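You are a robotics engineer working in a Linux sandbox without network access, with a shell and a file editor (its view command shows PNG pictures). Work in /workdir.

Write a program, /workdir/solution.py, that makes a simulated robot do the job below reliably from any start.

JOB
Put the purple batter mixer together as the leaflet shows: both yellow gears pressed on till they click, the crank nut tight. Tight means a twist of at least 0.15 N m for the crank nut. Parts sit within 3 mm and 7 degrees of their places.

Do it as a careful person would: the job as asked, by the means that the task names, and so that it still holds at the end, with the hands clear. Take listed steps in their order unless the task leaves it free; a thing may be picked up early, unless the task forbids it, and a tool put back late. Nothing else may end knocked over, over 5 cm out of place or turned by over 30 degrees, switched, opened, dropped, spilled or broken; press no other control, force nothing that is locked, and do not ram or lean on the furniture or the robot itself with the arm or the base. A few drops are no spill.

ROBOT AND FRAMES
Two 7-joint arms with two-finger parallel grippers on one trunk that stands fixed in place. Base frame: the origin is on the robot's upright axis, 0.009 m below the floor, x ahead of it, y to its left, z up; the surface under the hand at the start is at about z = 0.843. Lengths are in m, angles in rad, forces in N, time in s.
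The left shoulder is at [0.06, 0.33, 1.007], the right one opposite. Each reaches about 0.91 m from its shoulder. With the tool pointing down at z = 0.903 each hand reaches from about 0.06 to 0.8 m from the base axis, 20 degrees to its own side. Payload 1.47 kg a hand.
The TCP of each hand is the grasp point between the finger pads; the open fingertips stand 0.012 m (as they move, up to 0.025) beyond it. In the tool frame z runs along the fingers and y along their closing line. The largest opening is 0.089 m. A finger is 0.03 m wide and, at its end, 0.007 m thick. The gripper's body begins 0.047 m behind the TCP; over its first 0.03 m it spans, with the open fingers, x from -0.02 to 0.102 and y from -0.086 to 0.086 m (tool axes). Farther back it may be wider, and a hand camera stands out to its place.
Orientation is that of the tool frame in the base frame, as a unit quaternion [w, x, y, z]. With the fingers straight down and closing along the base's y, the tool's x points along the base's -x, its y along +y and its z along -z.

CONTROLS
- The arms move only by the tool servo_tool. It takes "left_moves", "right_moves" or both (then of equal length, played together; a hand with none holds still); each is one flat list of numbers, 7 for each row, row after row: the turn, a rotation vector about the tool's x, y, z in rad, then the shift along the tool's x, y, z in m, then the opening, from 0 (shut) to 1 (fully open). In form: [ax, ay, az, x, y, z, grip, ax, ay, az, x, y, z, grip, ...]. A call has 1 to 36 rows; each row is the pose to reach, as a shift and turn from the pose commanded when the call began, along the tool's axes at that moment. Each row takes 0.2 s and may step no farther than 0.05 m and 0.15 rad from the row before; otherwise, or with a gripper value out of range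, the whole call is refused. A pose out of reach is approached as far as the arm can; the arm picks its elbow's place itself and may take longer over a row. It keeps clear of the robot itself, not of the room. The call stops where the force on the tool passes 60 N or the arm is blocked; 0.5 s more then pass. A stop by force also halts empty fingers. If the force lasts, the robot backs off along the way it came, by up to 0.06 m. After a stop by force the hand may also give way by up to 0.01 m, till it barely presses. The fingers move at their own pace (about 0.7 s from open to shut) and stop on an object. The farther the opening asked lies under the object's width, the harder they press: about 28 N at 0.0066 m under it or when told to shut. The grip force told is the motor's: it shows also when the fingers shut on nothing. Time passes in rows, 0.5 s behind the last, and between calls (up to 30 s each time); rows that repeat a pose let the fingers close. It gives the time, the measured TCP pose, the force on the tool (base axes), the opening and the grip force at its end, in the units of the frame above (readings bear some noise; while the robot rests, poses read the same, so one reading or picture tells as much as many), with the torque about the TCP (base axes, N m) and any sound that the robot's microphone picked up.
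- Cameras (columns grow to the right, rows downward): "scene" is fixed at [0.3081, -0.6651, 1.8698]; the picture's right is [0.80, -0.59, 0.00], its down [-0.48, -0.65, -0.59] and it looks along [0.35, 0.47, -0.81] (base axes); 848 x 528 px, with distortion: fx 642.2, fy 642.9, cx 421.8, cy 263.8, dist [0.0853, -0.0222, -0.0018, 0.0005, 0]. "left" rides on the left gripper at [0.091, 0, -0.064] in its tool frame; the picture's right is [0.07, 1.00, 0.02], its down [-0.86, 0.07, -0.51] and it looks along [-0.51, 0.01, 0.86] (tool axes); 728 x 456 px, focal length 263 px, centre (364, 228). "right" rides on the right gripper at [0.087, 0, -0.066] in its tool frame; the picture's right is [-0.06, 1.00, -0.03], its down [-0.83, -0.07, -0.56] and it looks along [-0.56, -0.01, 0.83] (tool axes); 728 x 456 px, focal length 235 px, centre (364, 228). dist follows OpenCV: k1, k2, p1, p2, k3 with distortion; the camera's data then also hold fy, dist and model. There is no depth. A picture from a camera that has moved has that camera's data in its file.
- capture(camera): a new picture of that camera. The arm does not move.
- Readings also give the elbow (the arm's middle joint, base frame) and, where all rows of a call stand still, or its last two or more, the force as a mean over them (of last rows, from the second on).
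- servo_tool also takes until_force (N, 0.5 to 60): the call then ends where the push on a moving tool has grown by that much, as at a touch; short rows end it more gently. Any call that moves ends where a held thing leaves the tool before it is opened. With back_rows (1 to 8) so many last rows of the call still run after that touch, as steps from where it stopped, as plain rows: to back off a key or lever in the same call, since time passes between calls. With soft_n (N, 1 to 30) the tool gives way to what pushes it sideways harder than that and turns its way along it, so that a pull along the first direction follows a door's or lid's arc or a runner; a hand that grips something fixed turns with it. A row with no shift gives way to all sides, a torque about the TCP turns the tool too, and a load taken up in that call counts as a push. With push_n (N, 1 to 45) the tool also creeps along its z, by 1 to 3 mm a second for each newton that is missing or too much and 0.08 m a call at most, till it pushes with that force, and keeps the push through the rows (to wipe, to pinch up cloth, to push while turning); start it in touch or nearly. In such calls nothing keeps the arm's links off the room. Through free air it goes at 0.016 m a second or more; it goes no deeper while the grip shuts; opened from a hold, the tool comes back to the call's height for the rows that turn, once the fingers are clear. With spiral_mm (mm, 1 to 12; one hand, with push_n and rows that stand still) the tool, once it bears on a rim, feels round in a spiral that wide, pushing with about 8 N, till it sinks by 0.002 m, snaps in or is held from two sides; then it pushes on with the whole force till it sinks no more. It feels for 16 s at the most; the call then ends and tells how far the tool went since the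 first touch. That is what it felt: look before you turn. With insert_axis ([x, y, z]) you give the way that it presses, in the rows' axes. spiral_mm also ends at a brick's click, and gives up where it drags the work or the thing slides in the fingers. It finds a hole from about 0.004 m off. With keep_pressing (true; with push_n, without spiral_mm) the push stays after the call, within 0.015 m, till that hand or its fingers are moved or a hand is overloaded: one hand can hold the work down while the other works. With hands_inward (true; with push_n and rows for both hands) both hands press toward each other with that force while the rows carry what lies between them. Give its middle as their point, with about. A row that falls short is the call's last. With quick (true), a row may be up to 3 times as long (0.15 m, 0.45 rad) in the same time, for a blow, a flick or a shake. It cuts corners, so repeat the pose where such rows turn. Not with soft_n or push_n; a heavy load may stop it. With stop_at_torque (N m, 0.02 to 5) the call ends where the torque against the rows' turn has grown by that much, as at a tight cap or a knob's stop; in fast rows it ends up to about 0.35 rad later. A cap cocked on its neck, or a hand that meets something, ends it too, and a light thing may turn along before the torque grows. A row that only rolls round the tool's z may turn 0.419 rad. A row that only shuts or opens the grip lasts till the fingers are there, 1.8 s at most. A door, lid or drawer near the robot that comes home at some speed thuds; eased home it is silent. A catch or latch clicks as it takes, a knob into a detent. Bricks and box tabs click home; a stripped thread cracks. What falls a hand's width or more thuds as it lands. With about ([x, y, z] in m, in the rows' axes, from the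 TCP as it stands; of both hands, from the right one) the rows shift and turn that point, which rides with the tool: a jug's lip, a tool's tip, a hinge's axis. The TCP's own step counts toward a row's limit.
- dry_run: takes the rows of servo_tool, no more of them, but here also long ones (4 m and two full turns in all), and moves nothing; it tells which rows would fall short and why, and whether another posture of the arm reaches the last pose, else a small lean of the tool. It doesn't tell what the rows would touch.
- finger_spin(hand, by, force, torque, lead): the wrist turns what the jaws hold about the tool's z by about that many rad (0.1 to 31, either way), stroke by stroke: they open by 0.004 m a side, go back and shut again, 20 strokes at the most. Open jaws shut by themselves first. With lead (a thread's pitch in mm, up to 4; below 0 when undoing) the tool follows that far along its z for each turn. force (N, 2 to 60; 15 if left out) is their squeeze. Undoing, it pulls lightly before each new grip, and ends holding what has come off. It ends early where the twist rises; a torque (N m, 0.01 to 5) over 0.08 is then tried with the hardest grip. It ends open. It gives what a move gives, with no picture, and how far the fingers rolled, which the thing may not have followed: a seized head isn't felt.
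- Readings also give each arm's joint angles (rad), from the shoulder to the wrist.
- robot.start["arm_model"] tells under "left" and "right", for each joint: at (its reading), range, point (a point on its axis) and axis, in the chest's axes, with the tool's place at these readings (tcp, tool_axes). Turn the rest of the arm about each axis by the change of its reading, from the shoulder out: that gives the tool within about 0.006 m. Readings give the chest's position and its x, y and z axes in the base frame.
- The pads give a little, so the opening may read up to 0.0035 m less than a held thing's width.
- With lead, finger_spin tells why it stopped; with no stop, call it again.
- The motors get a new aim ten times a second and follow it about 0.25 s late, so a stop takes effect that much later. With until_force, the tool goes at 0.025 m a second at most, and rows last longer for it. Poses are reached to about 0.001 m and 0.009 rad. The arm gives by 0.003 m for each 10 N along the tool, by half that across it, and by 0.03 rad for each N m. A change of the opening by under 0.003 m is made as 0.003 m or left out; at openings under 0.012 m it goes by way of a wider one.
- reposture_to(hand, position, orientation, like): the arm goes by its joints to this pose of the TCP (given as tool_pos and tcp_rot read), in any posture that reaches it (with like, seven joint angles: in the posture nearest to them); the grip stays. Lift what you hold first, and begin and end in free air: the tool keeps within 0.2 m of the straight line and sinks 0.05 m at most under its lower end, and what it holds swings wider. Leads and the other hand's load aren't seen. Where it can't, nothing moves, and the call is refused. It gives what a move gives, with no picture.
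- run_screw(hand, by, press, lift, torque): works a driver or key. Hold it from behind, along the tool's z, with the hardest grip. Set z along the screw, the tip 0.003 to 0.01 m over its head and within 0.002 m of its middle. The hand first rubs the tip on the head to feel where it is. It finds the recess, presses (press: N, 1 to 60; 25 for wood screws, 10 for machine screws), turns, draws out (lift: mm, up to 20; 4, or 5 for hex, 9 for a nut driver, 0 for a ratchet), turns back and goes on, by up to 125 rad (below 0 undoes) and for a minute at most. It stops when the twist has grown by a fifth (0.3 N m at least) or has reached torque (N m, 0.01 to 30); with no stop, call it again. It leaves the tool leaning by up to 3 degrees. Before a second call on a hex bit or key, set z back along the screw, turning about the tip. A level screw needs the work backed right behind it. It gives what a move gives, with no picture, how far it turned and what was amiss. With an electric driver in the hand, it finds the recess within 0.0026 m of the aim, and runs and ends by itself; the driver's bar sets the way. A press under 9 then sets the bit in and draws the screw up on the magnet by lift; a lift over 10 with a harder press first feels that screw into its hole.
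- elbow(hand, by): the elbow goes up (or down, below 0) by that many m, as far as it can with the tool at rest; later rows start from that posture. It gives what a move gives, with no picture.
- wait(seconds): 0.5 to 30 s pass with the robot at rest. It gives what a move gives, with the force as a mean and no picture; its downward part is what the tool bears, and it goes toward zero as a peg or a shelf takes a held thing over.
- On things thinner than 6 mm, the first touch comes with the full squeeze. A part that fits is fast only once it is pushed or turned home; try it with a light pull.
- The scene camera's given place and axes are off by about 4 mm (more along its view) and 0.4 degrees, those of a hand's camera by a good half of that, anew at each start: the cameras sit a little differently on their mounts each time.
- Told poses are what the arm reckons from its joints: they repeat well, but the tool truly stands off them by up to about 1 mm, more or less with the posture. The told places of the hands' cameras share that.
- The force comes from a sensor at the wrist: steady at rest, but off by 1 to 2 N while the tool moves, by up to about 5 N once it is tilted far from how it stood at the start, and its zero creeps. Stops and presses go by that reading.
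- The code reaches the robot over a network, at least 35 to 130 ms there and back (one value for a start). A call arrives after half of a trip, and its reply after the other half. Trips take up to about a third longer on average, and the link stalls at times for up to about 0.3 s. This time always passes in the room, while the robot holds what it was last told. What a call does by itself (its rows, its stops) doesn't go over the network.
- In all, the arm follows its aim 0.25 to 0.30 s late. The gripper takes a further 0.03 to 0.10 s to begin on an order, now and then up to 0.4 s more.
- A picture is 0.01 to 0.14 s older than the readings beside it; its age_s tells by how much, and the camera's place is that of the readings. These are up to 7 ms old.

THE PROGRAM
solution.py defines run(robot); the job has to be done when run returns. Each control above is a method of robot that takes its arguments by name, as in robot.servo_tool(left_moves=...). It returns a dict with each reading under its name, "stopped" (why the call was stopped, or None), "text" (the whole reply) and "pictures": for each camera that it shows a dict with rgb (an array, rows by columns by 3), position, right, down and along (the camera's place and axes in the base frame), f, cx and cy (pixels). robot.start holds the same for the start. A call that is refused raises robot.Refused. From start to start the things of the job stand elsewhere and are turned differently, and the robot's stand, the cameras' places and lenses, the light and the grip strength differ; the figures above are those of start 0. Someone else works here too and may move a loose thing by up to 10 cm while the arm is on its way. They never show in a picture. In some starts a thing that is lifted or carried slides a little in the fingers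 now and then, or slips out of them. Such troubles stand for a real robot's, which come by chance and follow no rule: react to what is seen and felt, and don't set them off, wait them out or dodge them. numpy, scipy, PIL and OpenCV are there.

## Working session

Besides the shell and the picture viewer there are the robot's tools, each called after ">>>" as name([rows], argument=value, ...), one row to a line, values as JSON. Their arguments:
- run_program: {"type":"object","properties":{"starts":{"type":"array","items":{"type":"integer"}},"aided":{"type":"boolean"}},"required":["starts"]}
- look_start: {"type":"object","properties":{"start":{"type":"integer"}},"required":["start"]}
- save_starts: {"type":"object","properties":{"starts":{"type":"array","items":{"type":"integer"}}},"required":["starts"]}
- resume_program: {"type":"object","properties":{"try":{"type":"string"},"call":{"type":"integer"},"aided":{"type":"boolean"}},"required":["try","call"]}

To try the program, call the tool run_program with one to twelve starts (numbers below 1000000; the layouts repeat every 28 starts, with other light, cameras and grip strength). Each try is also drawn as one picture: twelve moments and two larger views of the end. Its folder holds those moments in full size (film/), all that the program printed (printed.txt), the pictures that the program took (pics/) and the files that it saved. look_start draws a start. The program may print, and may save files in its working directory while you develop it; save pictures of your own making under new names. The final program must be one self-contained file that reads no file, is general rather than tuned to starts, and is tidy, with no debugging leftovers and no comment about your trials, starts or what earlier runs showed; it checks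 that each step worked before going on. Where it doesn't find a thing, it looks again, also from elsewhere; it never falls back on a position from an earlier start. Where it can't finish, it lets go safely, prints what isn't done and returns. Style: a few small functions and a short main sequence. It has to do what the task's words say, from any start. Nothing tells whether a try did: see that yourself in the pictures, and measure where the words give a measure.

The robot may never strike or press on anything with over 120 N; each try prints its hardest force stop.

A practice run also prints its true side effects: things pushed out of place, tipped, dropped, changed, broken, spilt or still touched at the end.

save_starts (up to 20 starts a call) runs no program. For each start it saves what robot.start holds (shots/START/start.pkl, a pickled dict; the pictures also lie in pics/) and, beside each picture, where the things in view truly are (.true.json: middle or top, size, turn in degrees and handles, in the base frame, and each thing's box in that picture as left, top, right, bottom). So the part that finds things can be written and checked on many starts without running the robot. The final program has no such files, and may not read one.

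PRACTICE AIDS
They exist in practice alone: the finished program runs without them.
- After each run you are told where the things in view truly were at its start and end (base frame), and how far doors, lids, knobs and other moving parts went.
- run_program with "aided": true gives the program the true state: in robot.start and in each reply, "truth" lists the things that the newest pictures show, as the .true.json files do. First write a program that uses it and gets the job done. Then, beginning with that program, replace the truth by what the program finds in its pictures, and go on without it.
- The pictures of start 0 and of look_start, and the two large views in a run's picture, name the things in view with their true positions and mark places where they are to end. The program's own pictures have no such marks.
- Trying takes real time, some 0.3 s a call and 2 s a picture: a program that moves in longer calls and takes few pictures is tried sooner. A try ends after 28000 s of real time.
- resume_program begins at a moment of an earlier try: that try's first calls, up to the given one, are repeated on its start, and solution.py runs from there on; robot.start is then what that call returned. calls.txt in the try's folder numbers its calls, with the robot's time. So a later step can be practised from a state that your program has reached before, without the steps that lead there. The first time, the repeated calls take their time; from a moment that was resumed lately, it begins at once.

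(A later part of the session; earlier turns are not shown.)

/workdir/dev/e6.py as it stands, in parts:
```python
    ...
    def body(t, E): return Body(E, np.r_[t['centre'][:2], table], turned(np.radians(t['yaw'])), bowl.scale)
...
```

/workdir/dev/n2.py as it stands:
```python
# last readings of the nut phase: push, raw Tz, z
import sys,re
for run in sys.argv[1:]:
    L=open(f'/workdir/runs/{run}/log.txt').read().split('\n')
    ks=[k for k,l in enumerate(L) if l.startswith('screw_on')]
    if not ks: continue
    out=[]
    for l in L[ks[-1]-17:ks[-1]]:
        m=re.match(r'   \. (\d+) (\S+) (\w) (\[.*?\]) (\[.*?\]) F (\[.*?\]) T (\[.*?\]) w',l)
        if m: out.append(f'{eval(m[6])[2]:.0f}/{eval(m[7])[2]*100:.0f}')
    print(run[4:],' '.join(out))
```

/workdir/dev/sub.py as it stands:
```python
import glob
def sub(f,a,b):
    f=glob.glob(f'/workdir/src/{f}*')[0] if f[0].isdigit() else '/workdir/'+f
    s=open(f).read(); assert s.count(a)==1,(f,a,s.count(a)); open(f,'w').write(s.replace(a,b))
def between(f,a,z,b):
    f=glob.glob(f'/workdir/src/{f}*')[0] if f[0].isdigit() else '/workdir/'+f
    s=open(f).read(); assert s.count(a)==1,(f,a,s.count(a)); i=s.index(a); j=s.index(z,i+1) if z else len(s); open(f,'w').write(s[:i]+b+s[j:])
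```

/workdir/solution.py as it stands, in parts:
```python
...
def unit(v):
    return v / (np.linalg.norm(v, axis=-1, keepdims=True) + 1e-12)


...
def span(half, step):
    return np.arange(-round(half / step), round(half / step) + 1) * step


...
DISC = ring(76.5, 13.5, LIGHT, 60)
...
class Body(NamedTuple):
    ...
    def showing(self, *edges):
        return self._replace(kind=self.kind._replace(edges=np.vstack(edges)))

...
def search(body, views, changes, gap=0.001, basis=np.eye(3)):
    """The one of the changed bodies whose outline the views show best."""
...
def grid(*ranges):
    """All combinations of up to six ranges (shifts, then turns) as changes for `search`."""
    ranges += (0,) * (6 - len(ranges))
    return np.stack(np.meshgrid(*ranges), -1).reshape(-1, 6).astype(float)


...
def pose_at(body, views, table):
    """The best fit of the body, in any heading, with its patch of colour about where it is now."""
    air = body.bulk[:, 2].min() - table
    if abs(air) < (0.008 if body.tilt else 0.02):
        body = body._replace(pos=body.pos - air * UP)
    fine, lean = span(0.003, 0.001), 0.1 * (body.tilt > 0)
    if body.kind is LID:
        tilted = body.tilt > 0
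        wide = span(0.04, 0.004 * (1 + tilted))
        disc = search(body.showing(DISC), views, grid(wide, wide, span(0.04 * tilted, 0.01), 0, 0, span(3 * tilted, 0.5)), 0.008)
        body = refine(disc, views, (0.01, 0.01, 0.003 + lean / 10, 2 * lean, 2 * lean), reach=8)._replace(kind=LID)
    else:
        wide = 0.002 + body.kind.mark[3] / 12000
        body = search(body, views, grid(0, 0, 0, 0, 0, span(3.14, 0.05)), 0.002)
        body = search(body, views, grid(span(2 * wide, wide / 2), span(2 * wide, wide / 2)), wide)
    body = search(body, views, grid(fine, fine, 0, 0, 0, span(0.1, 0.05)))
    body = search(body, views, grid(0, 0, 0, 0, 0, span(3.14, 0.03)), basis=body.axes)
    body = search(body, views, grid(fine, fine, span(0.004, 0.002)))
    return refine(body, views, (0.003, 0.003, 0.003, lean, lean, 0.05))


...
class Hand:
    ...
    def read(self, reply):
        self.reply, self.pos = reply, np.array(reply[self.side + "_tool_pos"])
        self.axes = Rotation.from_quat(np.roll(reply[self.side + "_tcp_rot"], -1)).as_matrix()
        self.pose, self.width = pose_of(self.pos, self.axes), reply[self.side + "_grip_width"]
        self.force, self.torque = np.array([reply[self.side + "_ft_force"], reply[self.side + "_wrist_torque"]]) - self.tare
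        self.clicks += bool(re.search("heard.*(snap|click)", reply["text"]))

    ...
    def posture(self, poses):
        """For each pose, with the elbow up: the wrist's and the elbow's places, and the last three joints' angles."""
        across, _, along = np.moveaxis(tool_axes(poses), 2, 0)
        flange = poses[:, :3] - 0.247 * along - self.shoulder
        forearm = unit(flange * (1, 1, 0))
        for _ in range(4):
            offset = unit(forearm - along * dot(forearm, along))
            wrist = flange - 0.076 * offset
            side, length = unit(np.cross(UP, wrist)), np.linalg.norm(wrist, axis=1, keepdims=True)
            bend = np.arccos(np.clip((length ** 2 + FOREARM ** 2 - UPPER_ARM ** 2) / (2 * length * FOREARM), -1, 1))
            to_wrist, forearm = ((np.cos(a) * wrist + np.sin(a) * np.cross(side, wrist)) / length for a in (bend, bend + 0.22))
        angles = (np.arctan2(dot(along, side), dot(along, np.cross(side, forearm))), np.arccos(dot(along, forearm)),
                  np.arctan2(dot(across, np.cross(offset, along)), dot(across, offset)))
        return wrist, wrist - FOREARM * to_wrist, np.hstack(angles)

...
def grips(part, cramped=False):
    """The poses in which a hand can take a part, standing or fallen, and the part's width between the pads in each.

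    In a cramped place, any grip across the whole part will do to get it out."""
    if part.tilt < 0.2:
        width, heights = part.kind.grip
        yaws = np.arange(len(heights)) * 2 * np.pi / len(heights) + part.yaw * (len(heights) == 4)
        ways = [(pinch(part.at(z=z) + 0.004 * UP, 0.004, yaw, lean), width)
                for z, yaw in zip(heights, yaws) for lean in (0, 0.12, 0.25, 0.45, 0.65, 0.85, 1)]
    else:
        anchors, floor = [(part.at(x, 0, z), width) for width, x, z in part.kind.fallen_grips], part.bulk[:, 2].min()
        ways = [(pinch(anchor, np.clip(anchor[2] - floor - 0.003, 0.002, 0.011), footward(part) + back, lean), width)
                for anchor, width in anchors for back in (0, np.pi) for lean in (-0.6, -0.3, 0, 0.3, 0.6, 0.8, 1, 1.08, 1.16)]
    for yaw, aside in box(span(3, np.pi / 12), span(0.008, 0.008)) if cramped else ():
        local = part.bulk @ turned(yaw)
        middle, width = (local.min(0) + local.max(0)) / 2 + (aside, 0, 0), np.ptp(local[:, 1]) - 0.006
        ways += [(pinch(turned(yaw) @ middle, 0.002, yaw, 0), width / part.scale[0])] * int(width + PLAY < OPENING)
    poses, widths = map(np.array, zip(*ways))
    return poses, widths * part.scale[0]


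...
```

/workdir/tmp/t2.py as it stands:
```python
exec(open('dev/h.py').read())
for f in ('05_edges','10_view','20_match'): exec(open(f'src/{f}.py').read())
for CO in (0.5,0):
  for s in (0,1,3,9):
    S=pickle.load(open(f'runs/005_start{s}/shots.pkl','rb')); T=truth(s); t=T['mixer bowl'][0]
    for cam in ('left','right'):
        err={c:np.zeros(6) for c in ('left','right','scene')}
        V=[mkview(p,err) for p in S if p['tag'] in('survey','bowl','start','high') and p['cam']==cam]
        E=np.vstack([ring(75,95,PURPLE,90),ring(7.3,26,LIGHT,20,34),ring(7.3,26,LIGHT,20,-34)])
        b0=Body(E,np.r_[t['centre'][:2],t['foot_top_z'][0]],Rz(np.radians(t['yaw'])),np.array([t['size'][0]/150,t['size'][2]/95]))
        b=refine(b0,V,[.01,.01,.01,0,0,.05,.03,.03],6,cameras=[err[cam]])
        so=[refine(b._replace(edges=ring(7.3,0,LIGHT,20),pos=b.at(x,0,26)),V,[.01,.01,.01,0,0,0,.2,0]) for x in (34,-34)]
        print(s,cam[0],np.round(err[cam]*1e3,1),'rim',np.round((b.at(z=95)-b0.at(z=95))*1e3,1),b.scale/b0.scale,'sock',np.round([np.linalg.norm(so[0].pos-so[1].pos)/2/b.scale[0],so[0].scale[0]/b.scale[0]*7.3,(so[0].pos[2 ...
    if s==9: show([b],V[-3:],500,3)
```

```bash
cd /workdir && cat src/70_work.py; cat dev/hook.py
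```

```text
# ---------------------------------------------------------------- handling parts

PROBES = np.vstack([np.zeros((1, 3)), ring(1.3, 0, count=6)[:, :3], ring(2.7, 0, count=10)[:, :3]]) / 1000
SNUG, TIGHT = 0.11, 0.2         # twists on the nut, in N m: where it has come down, and where it is left
PITCH, NOTCH = 1.25, 0.012      # the thread's pitch in the outlines' units, and the turn from one pose of a stroke to the next


def bringing(hand, goals):
    """The hand's poses that bring its load to each of the goals."""
    return carried(hand.pose[None], hand.load, goals)[:, 0]


def check_grip(hand, views):
    """Sees whether the part has slid in the fingers; the last of the views is from where the hand is now."""
    views, basis = [copy.copy(view) for view in views], turned(hand.pose[3])
    for view in views:
        view.data = views[-1].data
    slides = grid(0, span(0.001, 0.001), span(0.01, 0.001) - 0.01, 0, 0, span(0.4 * (hand.held.kind is LID), 0.04))
    hand.load = refine(hand.load, views, GRIP_DOUBT, basis=basis)
    for seen, margin in ((views, 0.08), (views[-1:], 0.2)):
        slid = refine(search(hand.load, seen, slides, basis=basis), seen, GRIP_DOUBT, basis=basis)
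        if support(slid, seen) > support(hand.load, seen) + margin:
            hand.load = slid
    if support(hand.load, views[-1:]) < 0.2 and hand.held.kind is not GEAR:     # the fingers hide most of a small gear
        raise Trouble(f"the {hand.held.kind.name} has turned in the fingers")


def pick_up(bench, plan):
    """Takes the part as planned; tells False, with nothing taken, if it has moved or something is in the fingers' way."""
    hand, hover = plan.hand, plan.part.bulk[:, 2].max() + 0.04
    lookout = np.r_[plan.grip[:2], hover + 0.01, plan.grip[3], np.clip(plan.grip[4], 0, 0.8), 0]
    part = bench.track_part(plan.part, bench.glance(hand, lookout))
    poses, widths = bench.grips(part)
    changes = np.abs(wrap(poses - plan.grip)) @ (10, 10, 10, 1, 1, 1)
    if changes.min() > 0.3 or part.axes[:, 2] @ plan.part.axes[:, 2] < 0.9:
        return False
    grip, width = poses[changes.argmin()], widths[changes.argmin()]
    hand.jaws(width + PLAY)
    bench.go(hand, np.r_[grip[:2], hover, grip[3:]])
    if hand.touch(grip, 5) and hand.pos[2] > grip[2] + 0.003:
        bench.note_obstacle(hand.pos + box([0], np.multiply((1, -1), hand.width / 2 + 0.005), [TIP]) @ hand.axes.T)
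        hand.move(np.r_[grip[:2], hover, grip[3:]], 0.008)
        return False
    hand.jaws(0)
    if hand.width < 0.003 or plan.rest is None and abs(hand.width + 0.001 - width) > 0.004:
        raise Trouble(f"the fingers didn't get the {part.kind.name}")
    hand.load, bench.bumps = part, 0
    bench.replace(part)
    if not bench.step.entered(part, bench.mixer):
        hand.move(raised(hand.aim, 0.04), 0.008)
    return True


def let_go(hand):
    """Opens the jaws a little and draws them up till they are clear of the part."""
    top = hand.load.bulk[:, 2].max()
    hand.jaws(hand.width + 0.014)
    hand.move(np.r_[hand.aim[:2], top + 0.04, hand.aim[3:]], 0.008)


def set_down(bench, hand, pose):
    """Lowers the held part onto the table, from a pose over a free spot."""
    air = (pose[:3] + hand.held.bulk @ tool_axes(pose).T)[:, 2].min() - bench.table
    bench.go(hand, raised(pose, 0.05 - air))
    hand.touch(raised(pose, -0.01 - air))
    bench.loose.append(hand.load)
    let_go(hand)


def slide_mixer(bench, part):
    """Pushes the mixer a little away from a part that lies too near it."""
    hand, pose, push = bench.plan_slide(part)
    bench.make_way(hand)
    hand.jaws(0)
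    bench.go(hand, raised(pose, 0.07))
    if not hand.touch(pose, 5):
        hand.touch(pose + push, 10)
        hand.move(hand.aim - push / 4, 0.004)
    hand.move(raised(hand.aim, 0.1), 0.008)
    bench.track_mixer(bench.circle_bowl(hand))


def fetch(bench, step):
    """Gets the step's part into a hand that can fit it, by way of the table if it has to be turned or passed on."""
    for count in range(1, 9):
        parts = [part for part in bench.loose if part.kind is step.kind]
        if not parts:
            raise Trouble(f"the {step.kind.name} isn't to be seen")
        parts = [part for part in parts if bench.mixer.covers(part.mark)] or parts
        plan = min((bench.plan(part, step, count * RELAY) for part in parts), key=lambda p: p.cost)
        if plan.cost >= BARRED:
            if bench.mixer.covers(plan.part.mark, -0.005) or not bench.mixer.covers(plan.part.mark, 0.09):
                raise Trouble(f"no hand can get at the {step.kind.name}")
            slide_mixer(bench, plan.part)
        elif pick_up(bench, plan):
            if plan.rest is None:
                return plan.hand
            set_down(bench, plan.hand, plan.rest)
    raise Trouble(f"the {step.kind.name} doesn't come to lie so that it can be fitted")


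def clear_way(bench):
    """Moves to a free spot each part that the growing mixer would put out of reach."""
    for count, step in list(enumerate(STEPS))[len(bench.done):]:
        for part in [part for part in bench.loose if part.kind is step.kind]:
            later = copy.copy(bench)
            later.done, later.loose = STEPS[:count], [part]
            cost = later.plan(part, step).cost
            if cost > BARRED / 3:
                plan = bench.plan(part, step, relay=-BARRED)
                if plan.cost + BARRED < min(cost - 3 * RELAY, BARRED) and pick_up(bench, plan):
                    set_down(bench, plan.hand, plan.rest)


def line_up(bench, hand, step):
    """Brings the held part over its seat, by a fresh look at both; gives the pose in which it will be seated."""
    for _ in range(3):
        poses = bringing(hand, step.goals(bench.mixer))
        choice = bench.costs(bench.room(), hand, poses, hand.width).argmin()
        top = max(body.bulk[:, 2].max() for body in bench.bodies()[:len(bench.done) + 1])
        lift = top + 0.015 - step.goal(bench.mixer).pos[2]
        views = bench.glance(hand, raised(poses[choice], lift), 0.13 if step.kind is LID else 0.05)
        if bench.track_mixer([view.hiding(views[-1].project(hand.load.bulk)) for view in views]) < 0.01:
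            break
    check_grip(hand, views)
    return bringing(hand, step.goals(bench.mixer))[choice]


def lower(bench, hand, step, pose):
    """Lowers the held part onto its shaft by feel; where it meets a rim, tries again a little aside."""
    depth = (step.entry - step.seat) * bench.mixer.scale[1]
    bench.go(hand, raised(pose, depth + 0.01))
    for offset in PROBES:
        aside = pose + np.r_[offset, 0, 0, 0]
        hand.move(raised(aside, depth), 0.004)
        hand.touch(raised(aside, -0.006))
        if step.entered(hand.load, bench.mixer):
            return
    raise Trouble(f"the {step.kind.name} doesn't find its way in")


def turning(hand, turns):
    """The hand's poses that turn its load about its own upright by each of the angles."""
    return carried(hand.aim[None], hand.load, spun(hand.load, turns))[:, 0]


def push_home(bench, hand, step):
    """Presses the part onto its seat, rocking it till its teeth or flats meet."""
    for rock in (0, 0.05, 0.15, 0.3):
        hand.press(step.force, turning(hand, rock * np.sin(np.linspace(0, 2 * np.pi, 16)) * (step.kind is not LID)))
        hand.press(1)
        if step.home(hand.load, bench.mixer):
            return
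    raise Trouble(f"the {step.kind.name} doesn't go home")


def snap_on(bench, hand, step):
    """Presses the gear harder and harder till it clicks; one that is down already has clicked before."""
    clicks = hand.clicks
    for force in (*np.linspace(12, step.force, 7), step.force):
        if hand.press(force) or hand.clicks > clicks:
            break
    hand.press(1)
    if hand.clicks == clicks and (force < step.force or not step.home(hand.load, bench.mixer)):
        raise Trouble("the gear doesn't click")


def stroke(bench, hand):
    """The poses of the longest free clockwise stroke round the held nut, and where among them the hand is now."""
    arc = turning(hand, -span(6, NOTCH))
    cost, middle = bench.room().cost(hand, arc, hand.width + 0.012), len(arc) // 2
    stretch = np.cumsum(cost > cost[middle] + 6)
    free = np.flatnonzero(stretch == stretch[middle])[1:]
    if len(free) * NOTCH < 0.8:
        raise Trouble("there is no room to turn the nut")
    return arc[free], middle - free[0]


def reach_back(hand, arc, height):
    """Takes the nut anew at the start of the stroke."""
    held = hand.held
    hand.press(1)
    hand.jaws(hand.width + 0.012)
    arc[:, 2] = height
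    for rows in np.array_split(arc[::10][::-1], len(arc) // 300 + 1):
        hand.play(rows)
    hand.zero()
    hand.jaws(0)
    hand.held = held


def screw_on(bench, hand, step):
    """Runs the nut down till it is snug; then tightens it bit by bit, under a push that keeps the mixer from turning."""
    (arc, at), gap = stroke(bench, hand), step.gap(hand.load, bench.mixer)
    seat, push, snug, sunk, firm = hand.pos[2] - gap, step.force, False, False, 0
    while gap > -0.006:
        if at > len(arc) - 12 or sunk:
            reach_back(hand, arc[:at + 1], seat + max(gap, 0))
            at = 0
        for force in np.arange(push if snug else 10, hand.force[2] + 3, -8)[::-1]:
            hand.press(force)
        arc[:, 2], before, pace = hand.aim[2], at, 10 if gap > 0.002 else 4
        if snug:
            arc[:, :2] += GIVE * hand.force[:2]
            stopped = hand.play(arc[[at + 1] + [at + 2] * 4], stop_at_torque=1)
        else:
            stopped = hand.play(arc[at + pace::pace][:30], stop_at_torque=np.clip(SNUG - hand.twist, 0.04, SNUG))
        at = np.abs(wrap(arc[:, 3] - hand.aim[3])).argmin()
        gap -= max(at - before, 10) * NOTCH / (2 * np.pi) * PITCH * bench.mixer.scale[1]
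        sunk = hand.pos[2] < seat - 0.005       # the fingers may then rub on the crank
        firm += snug and not sunk and hand.twist > TIGHT
        if sunk:
            push = max(push - 3, 10)
        elif snug and (firm >= 5 or hand.twist > 1.35 * TIGHT):
            if gap > step.slack * bench.mixer.scale[1]:
                raise Trouble("the nut jams before it is down")
            print(f"The nut holds a twist of {hand.twist:.2f} N m.")
            hand.play(turning(hand, [2 * NOTCH]), stop_at_torque=1)
            hand.press(1)
            return
        snug = "torque" in str(stopped) or hand.twist > SNUG / (1 + snug)
    raise Trouble("the nut doesn't get tight")


def square_up(bench, hand):
    """Lets go of the tight nut; if the lid has turned in the bowl, turns it back by the nut, without any push."""
    for _ in range(3):
        pose, held = hand.aim, hand.held
        let_go(hand)
        over = hand.aim
        moved = bench.track_mixer(bench.glance(hand, over))
        if abs(bench.skew) < 0.04 or moved > 0.006:
            return
        bench.go(hand, over)
        if hand.touch(pose):
            return
        hand.jaws(0)
        hand.held = held
        hand.play(turning(hand, np.linspace(0, -bench.skew, 8)))
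    let_go(hand)


def fit(bench, step):
    hand = fetch(bench, step)
    if not step.entered(hand.load, bench.mixer):
        lower(bench, hand, step, line_up(bench, hand, step))
    finish = snap_on if step.kind is GEAR else screw_on if step.kind is NUT else push_home
    finish(bench, hand, step)
    bench.done.append(step)
    square_up(bench, hand) if step.kind is NUT else let_go(hand)


def clear_hands(bench):
    """Leaves a held part on its shaft or puts it down, and takes both hands out of the way."""
    if not bench.mixer:
        return
    for hand in sorted(bench.hands, key=lambda h: h.pos[2]):
        if hand.held and not bench.step.entered(hand.load, bench.mixer):
            hand.move(raised(hand.aim, 0.06), until_force=10)
            poses = bringing(hand, bench.rests(hand.load))
            set_down(bench, hand, poses[bench.costs(bench.room(), hand, poses, hand.width).argmin()])
        elif hand.pos[2] < bench.table + 0.25:
            hand.jaws(hand.width + 0.014)
            hand.move(raised(hand.aim, 0.06), until_force=10)
        bench.park(hand)


def run(robot):
    bench, setbacks = Bench(robot), []
    while len(bench.done) < len(STEPS) and setbacks.count(len(bench.done)) < 7:
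        try:
            clear_hands(bench)
            bench.survey()
            clear_way(bench)
            for step in STEPS[len(bench.done):]:
                fit(bench, step)
        except (Trouble, robot.Refused) as trouble:
            print(f"Looking again, since {trouble}.")
            setbacks.append(len(bench.done))
    with contextlib.suppress(Trouble, robot.Refused):
        clear_hands(bench)
    missing = [step.kind.name for step in STEPS[len(bench.done):]]
    print("Not fitted: " + ", ".join(missing) if missing else "The mixer is put together.")


# ---- development hooks
import pickle, time, traceback, os
LOG, SHOTS, FITS, TRUTH = open('log.txt', 'w'), [], [], [[]]
NAMES={'beater':'wire beater','lid':'mixer lid','small gear':'small gear','drive gear':'drive gear','crank':'mixer crank','crank nut':'crank nut','bowl':'mixer bowl'}
MID={'beater':(0,0,59),'lid':(0,0,35),'small gear':(0,0,10),'drive gear':(0,0,20),'crank':(27.4,0,18),'crank nut':(0,0,8),'bowl':(0,0,47.5)}
def log(*a): print(*a, file=LOG, flush=True)
def r(x, n=1, k=1000): return np.round(np.asarray(x, float) * k, n).tolist()
def off(b):
    c = b.at(*MID[b.kind.name]); ts = [t for t in TRUTH[0] if t['name'] == NAMES[b.kind.name]]
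    s = f'{b.kind.name} at {r(c, 0)} yaw {np.degrees(b.yaw):.0f} tilt {np.degrees(b.tilt):.0f}'
    if not ts: return s
    t = min(ts, key=lambda t: np.linalg.norm(c - t['centre']))
    return s + f' ERR {r(c - t["centre"])} true yaw {t["yaw"]} tilt {t["tilt"]}'
def wrapped(owner, name, after=None, before=None):
    get, put = (owner.__getitem__, owner.__setitem__) if isinstance(owner, dict) else (lambda n: getattr(owner, n), lambda n, v: setattr(owner, n, v))
    f = get(name)
    def g(*a, **k):
        if before: before(*a, **k)
        out = f(*a, **k)
        if after: after(out, *a, **k)
        return out
    put(name, g)
CALLS = [0]
def _read(_, s, rep):
    if rep.get('truth'): TRUTH[0] = rep['truth']
    extra = [l[:150] for l in rep['text'].split('\n') if not l.startswith(('left_', 'right_', 'chest', 't:', 'truth')) and 'joints allow' not in l and 'icture' not in l]
    log('   .', CALLS[0], rep.get('t'), s.side[0], r(s.pos), r(s.pose[3:], 3, 1), 'F', rep[s.side + '_ft_force'], 'T', rep[s.side + '_wrist_torque'], 'w', r(s.width), 'q', r(rep[s.side + '_joint angles'], 1, 1), 'e', rep[s.side + '_elbow'][2], extra or '')
def _view(_, s, picture, error, table, hidden=()):
    s.n = len(SHOTS); SHOTS.append((picture, error, table, hidden))
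def draw(tag, bodies, views, size=300):
    for v in views:
        px = np.vstack([outline(b, v)[0][outline(b, v)[1].any(1)] for b in bodies] + [v.project(bodies[0].mark[None])])
        c = (px.min(0) + px.max(0)) / 2; h = min(400, np.ptp(px, axis=0).max() / 2 + 15); k = size / 2 / h
        im = cv2.warpAffine(v.data['rgb'][:, :, ::-1], np.array([[k, 0, size / 2 - k * c[0]], [0, k, size / 2 - k * c[1]]]), (size, size), flags=cv2.INTER_CUBIC)
        im = np.clip(im * (215 / max(60, np.percentile(im, 99.5))), 0, 255).astype(np.uint8)
        for q in (px - c) * k + size / 2: cv2.circle(im, (int(round(q[0])), int(round(q[1]))), 1, (0, 0, 255), -1)
        cv2.putText(im, f'{tag} #{v.n}', (3, 14), 0, 0.5, (255, 255, 0), 2)
        os.makedirs('fits', exist_ok=True); cv2.imwrite(f'fits/{v.n:03d}.png', im)
    FITS.append((tag, [(b.kind.name, b.pos, b.axes, b.scale) for b in bodies], [v.n for v in views], TRUTH[0]))
G, LAST = globals(), {}
wrapped(Hand, 'read', _read); wrapped(View, '__init__', _view)
wrapped(Hand, 'look', lambda v, *a: LAST.update(view=v))
wrapped(Trouble, '__init__', lambda _, s, *a: log('TROUBLE', CALLS[0], *a))
wrapped(Bench, 'calibrate', lambda _, s, V, felt=0: log('calibrated', r(felt), off(s.mixer), r(s.mixer.scale, 3), [r(h.error) for h in s.hands]))
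wrapped(Bench, 'take_stock', lambda _, s, V: ([log('stock', off(b), '%.2f' % support(b, V)) for b in s.loose], LAST.update(clutter=s.clutter, bare=s.bare)))
wrapped(Bench, 'plan', None)
wrapped(G, 'pick_up', None, lambda b, p: log('plan', CALLS[0], p.part.kind.name, '%.1f' % p.cost, p.hand.side, r(p.grip, 2, 1), '' if p.rest is None else r(p.rest, 2, 1)))
wrapped(Bench, 'track_part', lambda b, s, part, V: (draw('part', [b], V), log('part', [v.n for v in V], off(b), 'moved', r(b.mark - part.mark), '%.2f' % support(b, V))))
wrapped(Bench, 'track_mixer', lambda d, s, V: (draw('mixer', [s.mixer], V[:3]), log('mixer', [v.n for v in V], off(s.mixer), 'moved', r(d), 'skew %.1f' % np.degrees(s.skew), '%.2f' % support(s.mixer, V))))
wrapped(G, 'check_grip', lambda _, h, V: (draw('held', [h.load], [LAST['view']]), log('held', LAST['view'].n, off(h.load), 'slid', r(h.held.mark - LAST['held'].mark), r(Rotation.from_matrix(h.held.axes @ LAST['held'].axes.T).as_rotvec()), '%.2f' % support(h.load, [LAST['view']]))), lambda h, V: LAST.update(held=h.held))
for _n in ('lower', 'push_home', 'snap_on', 'screw_on'):
    wrapped(G, _n, lambda _, b, h, s, *a, n=_n: log(n, CALLS[0], r(h.load.pos - s.goal(b.mixer).pos)))
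class Counted:
    def __init__(s, robot): s.robot = robot
    def __getattr__(s, n):
        f = getattr(s.robot, n)
        if n in ('start', 'Refused'): return f
        def g(**k):
            CALLS[0] += 1
            try: return f(**k)
            except s.robot.Refused as e: log('REFUSED', n, str(e)[:300]); raise
        return g
_run = run
def run(robot):
    t0 = time.process_time()
    try: _run(Counted(robot))
    except Exception: log(traceback.format_exc()); raise
    finally:
        pickle.dump((SHOTS, FITS, LAST.get('clutter'), LAST.get('bare')), open('views.pkl', 'wb')); log('cpu', time.process_time() - t0)
```

```bash
cd /workdir && ls runs/034_start26 runs/034_start26/film | head -40; grep -n "TROUBLE\|^stock lid\|^part.*lid\|^plan.*lid" runs/034_start23/log.txt | cut -c1-220 | head -30
```

```text
runs/034_start26:
calls.txt
film
film.png
fits
log.txt
pics
printed.txt
solution.py
views.pkl

runs/034_start26/film:
00_0s.png
01_35s.png
02_72s.png
03_137s.png
04_211s.png
05_303s.png
06_380s.png
07_549s.png
08_759s.png
09_966s.png
10_1141s.png
11_1307s.png
49:stock lid at [565.0, -429.0, 838.0] yaw -63 tilt 0 ERR [0.5, 0.4, 3.7] true yaw -62.0 tilt 0 0.63
98:stock lid at [563.0, -429.0, 836.0] yaw -63 tilt 0 ERR [-0.7, 0.4, 2.3] true yaw -62.0 tilt 0 0.60
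191:plan 195 lid 0.4 right [0.56, -0.43, 0.86, 4.71, 0.0, 0.0] 
201:part [37, 38, 39] lid at [563.0, -429.0, 835.0] yaw -63 tilt 1 ERR [61.1, -21.1, 1.3] true yaw -61.0 tilt 0 moved [-0.3, -0.7, -1.0] 0.47
207:TROUBLE 212 the fingers didn't get the lid
250:stock lid at [502.0, -408.0, 836.0] yaw 118 tilt 0 ERR [0.2, 0.4, 1.8] true yaw -61.0 tilt 0 0.60
256:plan 269 lid 0.3 right [0.5, -0.41, 0.86, 5.5, 0.0, 0.0] 
266:part [56, 57, 58] lid at [502.0, -408.0, 835.0] yaw 118 tilt 0 ERR [-0.3, -0.2, 0.6] true yaw -61.0 tilt 0 moved [-0.5, -0.7, -1.1] 0.62
291:TROUBLE 306 it was dropped for practice
343:TROUBLE 373 the mixer isn't to be seen
344:stock lid at [521.0, -23.0, 927.0] yaw -35 tilt 21 ERR [-0.3, -0.3, 0.5] true yaw -35.0 tilt 20 0.54
350:plan 373 lid 3.6 left [0.53, -0.01, 0.96, 1.14, -0.3, 0.0] 
364:part [78, 79, 80] lid at [521.0, -23.0, 927.0] yaw -35 tilt 21 ERR [0.2, 0.2, 0.0] true yaw -35.0 tilt 20 moved [0.6, 0.6, -0.4] 0.84
387:TROUBLE 412 it was dropped for practice
437:TROUBLE 471 the lid isn't to be seen
486:stock lid at [435.0, 182.0, 872.0] yaw 86 tilt 30 ERR [15.2, 19.5, 41.8] true yaw -88.0 tilt 144 0.37
492:plan 534 lid 8.4 left [0.44, 0.19, 0.9, -2.15, 0.0, 0.0] [0.35, 0.06, 0.89, -2.15, -0.0, 0.0]
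504:part [116, 117, 118] lid at [434.0, 184.0, 872.0] yaw 84 tilt 33 ERR [13.6, 21.5, 42.4] true yaw -88.0 tilt 144 moved [-1.6, 1.0, 1.2] 0.38
510:TROUBLE 553 the fingers didn't get the lid
558:stock lid at [434.0, 185.0, 873.0] yaw -95 tilt 32 ERR [14.0, 23.2, 43.3] true yaw -88.0 tilt 144 0.31
564:plan 615 lid 6.9 left [0.44, 0.19, 0.9, -2.09, -0.3, 0.0] [0.35, 0.1, 0.9, -2.09, -0.3, 0.0]
577:part [135, 136, 137] lid at [434.0, 183.0, 873.0] yaw -95 tilt 33 ERR [13.6, 21.4, 42.6] true yaw -88.0 tilt 144 moved [-0.7, -2.0, -0.5] 0.38
583:TROUBLE 635 the fingers didn't get the lid
626:stock lid at [436.0, 182.0, 871.0] yaw -83 tilt 31 ERR [16.2, 19.8, 40.9] true yaw -88.0 tilt 144 0.38
632:plan 692 lid 7.6 left [0.44, 0.19, 0.9, -2.17, 0.0, 0.0] [0.3, 0.1, 0.89, -1.54, -0.0, 0.0]
645:part [154, 155, 156] lid at [433.0, 184.0, 872.0] yaw -79 tilt 33 ERR [13.4, 21.5, 42.2] true yaw -88.0 tilt 144 moved [-2.5, 0.8, 1.7] 0.35
651:TROUBLE 712 the fingers didn't get the lid
```

```bash
cd /workdir && cat dev/t2.py; cat dev/s.sh; cat dev/b.sh; cat dev/x_lid.py
```

```text
# finder test on the sweeps of logged runs: t2.py KINDS run[:first]...
exec(open('/workdir/dev/o.py').read())
for a in sys.argv[2:]:
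    run,*k=a.split(':'); k=int(k[0]) if k else 5
    Vn,F,C,B=replay(run); V=[Vn(n) for n in range(k,k+12)]; bowl=[f for f in F if f[0]=='mixer'][0][1]
    T=sum(truth(int(run.split('start')[1])%28).values(),[]); known=[bowl]
    for kind in sys.argv[1].split(','):
        kind=eval(kind); t0=time.time()
        for b in find_parts(kind,V,known,(0.22,-.7),(1.02,.7),2 if kind is BEATER or kind is GEAR else 1):
            near=sorted((v for v in V if v.shows(b.mark)), key=lambda v: -v.pixels(1, b.mark))[:5]
            print(a,kind.name,r(b.mark,0),'tilt %.0f'%np.degrees(b.tilt),r(err(b,T)[0]),'%.2f'%support(b,near),'%.0fs'%(time.time()-t0)); known.append(b)
#!/bin/bash
# one-paragraph summary of runs
for r in "$@"; do echo "== $r"; grep -E '^(plan|lower|push|snap|screw|TROUBLE|REF|Trace|cpu)' runs/$r/log.txt | sed -E 's/^plan ([0-9]+) ([a-z ]+) ([0-9.]+) (.)[a-z]+ \[[^,]*,[^,]*,[^,]*,[^,]*, ([^,]*),[^]]*\] (\[?).*/\n\1 \2 c\3 \4 \5\6/; s/^(lower|push_home|snap_on|screw_on) [0-9]+ \[[^,]*,[^,]*, (.*)\]/\1 \2/; s/push_home/home/' | tr '\n' ' ' | sed 's/  / | /g; s/\[/>/g'; echo; grep '^calibrated' runs/$r/log.txt | tail -1 | sed -E 's/.*ERR (\[[^]]*\]).*/cal \1/' | cut -c1-40 | tr '\n' ' '; grep '^mixer' runs/$r/log.txt | tail -4 | sed -E 's/.*skew ([^ ]*) .*/skew \1/' | tr '\n' ' '; echo; done
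#!/bin/bash
cd /workdir; cat src/*.py "$@" dev/hook.py > solution.py; python3 -m py_compile solution.py


_line_up = line_up
def line_up(bench, hand, step, dropped=[]):
    """dev only: lets the lid fall over the mixer"""
    pose = _line_up(bench, hand, step)
    if step.kind is LID and len(dropped) < 2:
        dropped.append(1)
        a = np.random.default_rng(int(hand.pos[0] * 1e4) + len(dropped)).uniform(0, 6.28)
        hand.move(hand.aim + np.r_[np.cos(a), np.sin(a), 0.2, 0, 0, 0] * (0.03, 0.07)[len(dropped) - 1])
        hand.jaws(hand.width + 0.01)
        raise Trouble("it was dropped for practice")
    return pose
_fit = fit
def fit(bench, step):
    if len(bench.done) < 4:
        return _fit(bench, step)
    bench.done.append(step)
```

```bash
cd /workdir; (python3 dev/t2.py LID 033_start13 033_start17 033_start18 033_start19 033_start22 033_start27 032_start3 032_start4 > tmp/a.txt 2>&1 &  python3 dev/t2.py LID 032_start5 032_start7 032_start11 031_start24 031_start6 031_start14 031_start20 031_start16 > tmp/b.txt 2>&1; wait); cat tmp/a.txt tmp/b.txt
```

```text
033_start13 lid [588.0, -58.0, 753.0] tilt 0 [-0.1, -0.2, 1.1] 0.71 1s
033_start17 lid [527.0, -388.0, 747.0] tilt 0 [0.5, 1.1, 2.2] 0.72 1s
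033_start18 lid [774.0, -246.0, 710.0] tilt 0 [0.3, 1.0, 1.5] 0.61 1s
033_start19 lid [552.0, -194.0, 717.0] tilt 0 [0.2, 0.1, -1.5] 0.68 1s
033_start22 lid [676.0, -60.0, 742.0] tilt 0 [0.4, 1.4, -1.1] 0.67 1s
033_start27 lid [582.0, -395.0, 724.0] tilt 0 [0.2, 0.8, 2.0] 0.72 1s
032_start3 lid [423.0, -199.0, 654.0] tilt 0 [0.6, 0.1, 1.9] 0.64 1s
032_start4 lid [485.0, -336.0, 658.0] tilt 0 [0.5, -0.0, 1.4] 0.65 1s
032_start5 lid [643.0, -297.0, 733.0] tilt 0 [1.6, 0.7, -0.6] 0.73 1s
032_start7 lid [519.0, -396.0, 733.0] tilt 1 [nan, nan, nan] 0.74 2s
032_start11 lid [397.0, -176.0, 814.0] tilt 0 [0.4, -0.5, 0.9] 0.69 1s
031_start24 lid [452.0, -417.0, 741.0] tilt 0 [-0.2, 0.1, 42.5] 0.70 1s
031_start6 lid [432.0, -284.0, 758.0] tilt 0 [-0.3, 0.5, 0.5] 0.59 1s
031_start14 lid [622.0, -163.0, 711.0] tilt 0 [0.9, 0.3, 1.7] 0.72 1s
031_start20 lid [596.0, -287.0, 667.0] tilt 0 [0.5, 0.4, 0.2] 0.64 1s
031_start16 lid [386.0, -115.0, 672.0] tilt 0 [-0.1, 0.7, 1.2] 0.67 1s
```

```bash
cd /workdir && grep "^stock lid" runs/031_start24/log.txt | head -2 | cut -c1-150; awk 'length > 125 {print FILENAME": "FNR": "length}' src/*.py; cat src/*.py > solution.py; python3 -m pyflakes solution.py 2>&1 | head; python3 - <<'E'
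import re,ast
s=open('/workdir/solution.py').read()
t=ast.parse(s)
names=set()
for n in ast.walk(t):
    if isinstance(n,(ast.FunctionDef,ast.ClassDef)): names.add(n.name)
for n in t.body:
    if isinstance(n,ast.Assign):
        for x in ast.walk(n.targets[0]):
            if isinstance(x,ast.Name): names.add(x.id)
print([n for n in names if len(re.findall(r'\b'+n+r'\b',s))<2])
E
```

```text
stock lid at [453.0, -415.0, 762.0] yaw -79 tilt 0 ERR [0.6, 1.8, 3.0] true yaw -79.0 tilt 0 0.65
stock lid at [452.0, -417.0, 760.0] yaw -79 tilt 0 ERR [-0.2, 0.1, 1.4] true yaw -79.0 tilt 0 0.66
src/30_find.py: 60: 129
src/40_hand.py: 98: 127
src/50_plan.py: 32: 126
src/70_work.py: 7: 127
python3.13: No module named pyflakes
[]
```

```bash
cd /workdir && PYTHONPATH=dev python3 - <<'E'
from sub import *
sub('30','''        wide = span(0.04, 0.004 * (1 + tilted))
        disc = search(body.showing(DISC), views, grid(wide, wide, span(0.04 * tilted, 0.01), 0, 0, span(3 * tilted, 0.5)), 0.008)
''','''        wide, high = span(0.04, 0.004 * (1 + tilted)), span(0.04 * tilted, 0.01)
        disc = search(body.showing(DISC), views, grid(wide, wide, high, 0, 0, span(3 * tilted, 0.5)), 0.008)
''')
sub('40','''            to_wrist, forearm = ((np.cos(a) * wrist + np.sin(a) * np.cross(side, wrist)) / length for a in (bend, bend + 0.22))
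''','''            to_wrist, forearm = (unit(np.cos(a) * wrist + np.sin(a) * np.cross(side, wrist)) for a in (bend, bend + 0.22))
''')
sub('50','''                for anchor, width in anchors for back in (0, np.pi) for lean in (-0.6, -0.3, 0, 0.3, 0.6, 0.8, 1, 1.08, 1.16)]
''','''                for anchor, width in anchors for back in (0, np.pi)
                for lean in (-0.6, -0.3, 0, 0.3, 0.6, 0.8, 1, 1.08, 1.16)]
''')
sub('70','''# the thread's pitch in the outlines' units, and the turn from one pose of a stroke to the next''','''# the thread's pitch in the outlines' units, and the turn between a stroke's poses''')
E
bash dev/b.sh && awk 'length > 125' solution.py | wc -l; awk 'length > 125' src/*.py | wc -l; cp -r src src_035
```

```text
13
0
```

>>> run_program(starts=[100,101])

```text
start 100: the program ran to its end; ended at 1408 s after 702 calls; force stops 0; side effects: none; picture: runs/035_start100/film.png
truly, at the start (base frame, m): mixer bowl middle [0.38, 0.176, 0.704], turned -170.0 degrees; wire beater middle [0.599, 0.499, 0.674], turned 97.0 degrees; wire beater middle [0.511, 0.25, 0.674], turned -88.0 degrees; mixer lid middle [0.386, -0.116, 0.692], turned 38.0 degrees; drive gear middle [0.342, 0.343, 0.678], turned -71.0 degrees; mixer crank middle [0.646, 0.039, 0.676], turned 102.0 degrees; small gear middle [0.409, 0.321, 0.668], turned -109.0 degrees; small gear middle [0.359, 0.054, 0.668], turned -23.0 degrees; crank nut middle [0.512, 0.05, 0.666], turned -93.0 degrees; tall jar middle [0.623, -0.133, 0.75], turned -109.0 degrees; beater holder middle [0.51, 0.395, 0.673], turned -77.0 degrees
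truly, at the end (base frame, m): mixer bowl middle [0.382, 0.176, 0.704], turned -171.0 degrees; wire beater middle [0.345, 0.169, 0.719], turned 0.0 degrees; wire beater middle [0.419, 0.182, 0.719], turned 160.0 degrees; mixer lid middle [0.381, 0.176, 0.775], turned 11.0 degrees; drive gear middle [0.381, 0.175, 0.776], turned 101.0 degrees; mixer crank middle [0.351, 0.169, 0.796], turned -168.0 degrees; small gear middle [0.344, 0.169, 0.767], turned -105.0 degrees; small gear middle [0.419, 0.182, 0.767], turned 77.0 degrees; crank nut middle [0.381, 0.176, 0.803], turned -74.0 degrees; beater holder middle [0.51, 0.395, 0.673], turned -77.0 degrees
The nut holds a twist of 0.30 N m.
The mixer is put together.

start 101: the program ran to its end; ended at 1283 s after 613 calls; force stops 0; side effects: none; picture: runs/035_start101/film.png
truly, at the start (base frame, m): mixer bowl middle [0.497, -0.151, 0.777], turned -174.0 degrees; wire beater middle [0.679, 0.057, 0.747], turned -49.0 degrees; wire beater middle [0.577, 0.018, 0.747], turned -79.0 degrees; mixer lid middle [0.526, -0.389, 0.765], turned 154.0 degrees; drive gear middle [0.861, 0.065, 0.752], turned 133.0 degrees; mixer crank middle [0.735, -0.265, 0.75], turned -178.0 degrees; small gear middle [0.688, -0.157, 0.742], turned -59.0 degrees; small gear middle [0.729, -0.567, 0.742], turned 116.0 degrees; crank nut middle [0.655, -0.109, 0.741], turned 9.0 degrees; plastic beaker middle [0.342, -0.511, 0.798], turned -150.0 degrees; plastic bottle middle [0.701, -0.384, 0.825], turned -160.0 degrees
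truly, at the end (base frame, m): mixer bowl middle [0.5, -0.15, 0.777], turned -174.0 degrees; mixer lid middle [0.5, -0.15, 0.846], turned -172.0 degrees; drive gear middle [0.5, -0.149, 0.847], turned -83.0 degrees; mixer crank middle [0.527, -0.145, 0.867], turned 7.0 degrees; small gear middle [0.534, -0.145, 0.838], turned 40.0 degrees; small gear middle [0.465, -0.154, 0.838], turned -104.0 degrees; crank nut middle [0.5, -0.15, 0.874], turned 116.0 degrees; plastic beaker middle [0.342, -0.511, 0.798], turned -150.0 degrees; plastic bottle middle [0.701, -0.384, 0.825], turned -160.0 degrees
The nut holds a twist of 0.27 N m.
The mixer is put together.
```

View /workdir/runs/035_start100/film.png

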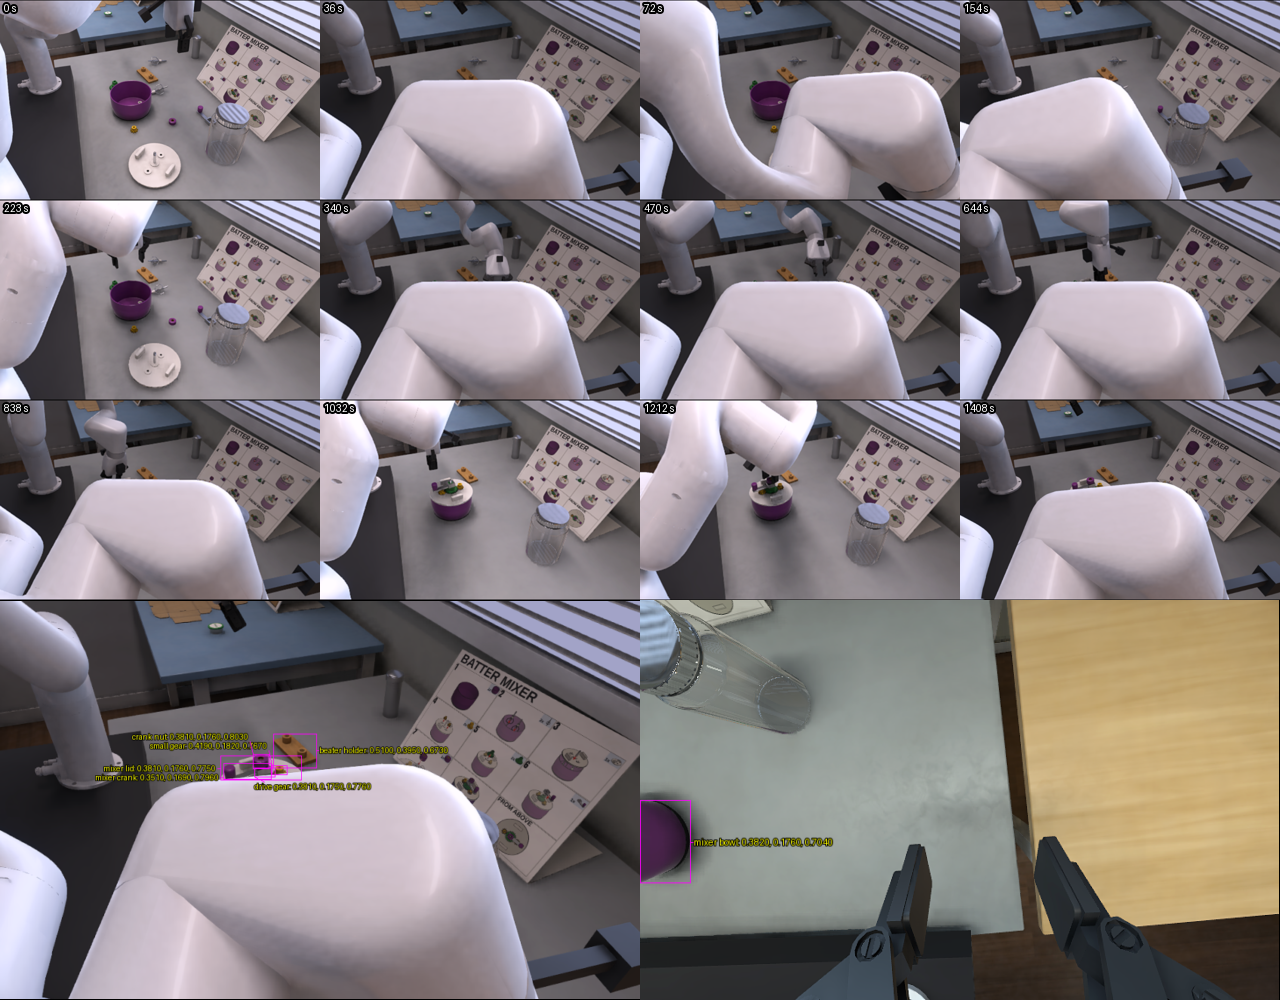

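```bash
cd /workdir; bash dev/s.sh 035_start100 035_start101; grep -c "heard.*snap" runs/035_*/log.txt; grep -h "heard" runs/035_*/log.txt | sed 's/.*\(heard[^'"'"']*\).*/\1/' | sort | uniq -c; python3 dev/n2.py 035_start100 035_start101; head -5 runs/035_start100/calls.txt
```

```text
== 035_start100
 121 beater c7.3 l -0.3> | 148 beater c2.8 l 1.16 lower -0.9 home -0.9 | 189 beater c6.3 l 0.0> | 218 beater c2.4 l 1.08 lower 0.3 home 0.2 | 261 lid c0.3 l 0.0 lower 0.5 home 0.3 | 303 small gear c3.1 l 0.0 lower 0.5 snap_on -2.9 | 343 small gear c8.8 l 0.25> | 368 small gear c0.6 r 0.0 lower 1.2 snap_on -2.4 | 415 drive gear c7.9 l 0.25> | 446 drive gear c0.8 l 0.0 lower 0.4 home 0.5 | 483 crank c2.0 l 0.0 lower -0.7 home -0.7 | 520 crank nut c0.6 r 0.0 lower 6.9 screw_on -2.9 cpu 85.820759271 
calibrated 659.0 bowl at [380.0, 176.0,  skew -1.1 skew -1.7 skew -1.7 skew -0.9 
== 035_start101
 103 beater c5.4 l 0.0> | 132 beater c1.4 l 1.16 lower 0.0 home -0.0 | 178 beater c6.5 l 0.0> | 203 beater c2.6 r 1.08 lower 1.0 home 1.0 | 246 lid c0.3 r 0.0 lower 0.3 home 0.3 | 288 small gear c0.6 r 0.0 lower 0.8 snap_on -0.4 | 324 small gear c3.1 r 0.0 lower 0.1 snap_on -1.2 | 363 drive gear c7.5 l 1.0> | 392 drive gear c0.7 r 0.0 lower 1.3 home 1.3 | 430 crank c4.9 r 0.0 lower 14.3 home 0.6 | 468 crank nut c3.8 r 0.0 lower 5.5 screw_on -0.8 cpu 133.594250594 
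calibrated 733.5 bowl at [497.0, -151.0, skew -0.8 skew -0.8 skew -7.5 skew 0.1 
runs/035_start100/log.txt:2
runs/035_start101/log.txt:2
      4 heard: snap
start100 14/15 14/19 14/17 12/14 14/7 13/14 13/12 13/11 12/10 12/-1 1/-1 7/0 14/-1 12/18 13/30 14/-8 1/-2
start101 0/-1 0/-1 0/0 11/-2 9/1 9/0 0/-3 3/-3 12/-2 19/-6 18/16 19/19 19/24 20/21 20/26 20/-8 1/0
1 1.1 s wait
2 1.1 s capture
3 2.3 s wait
4 2.4 s capture
5 3.4 s servo_tool
```

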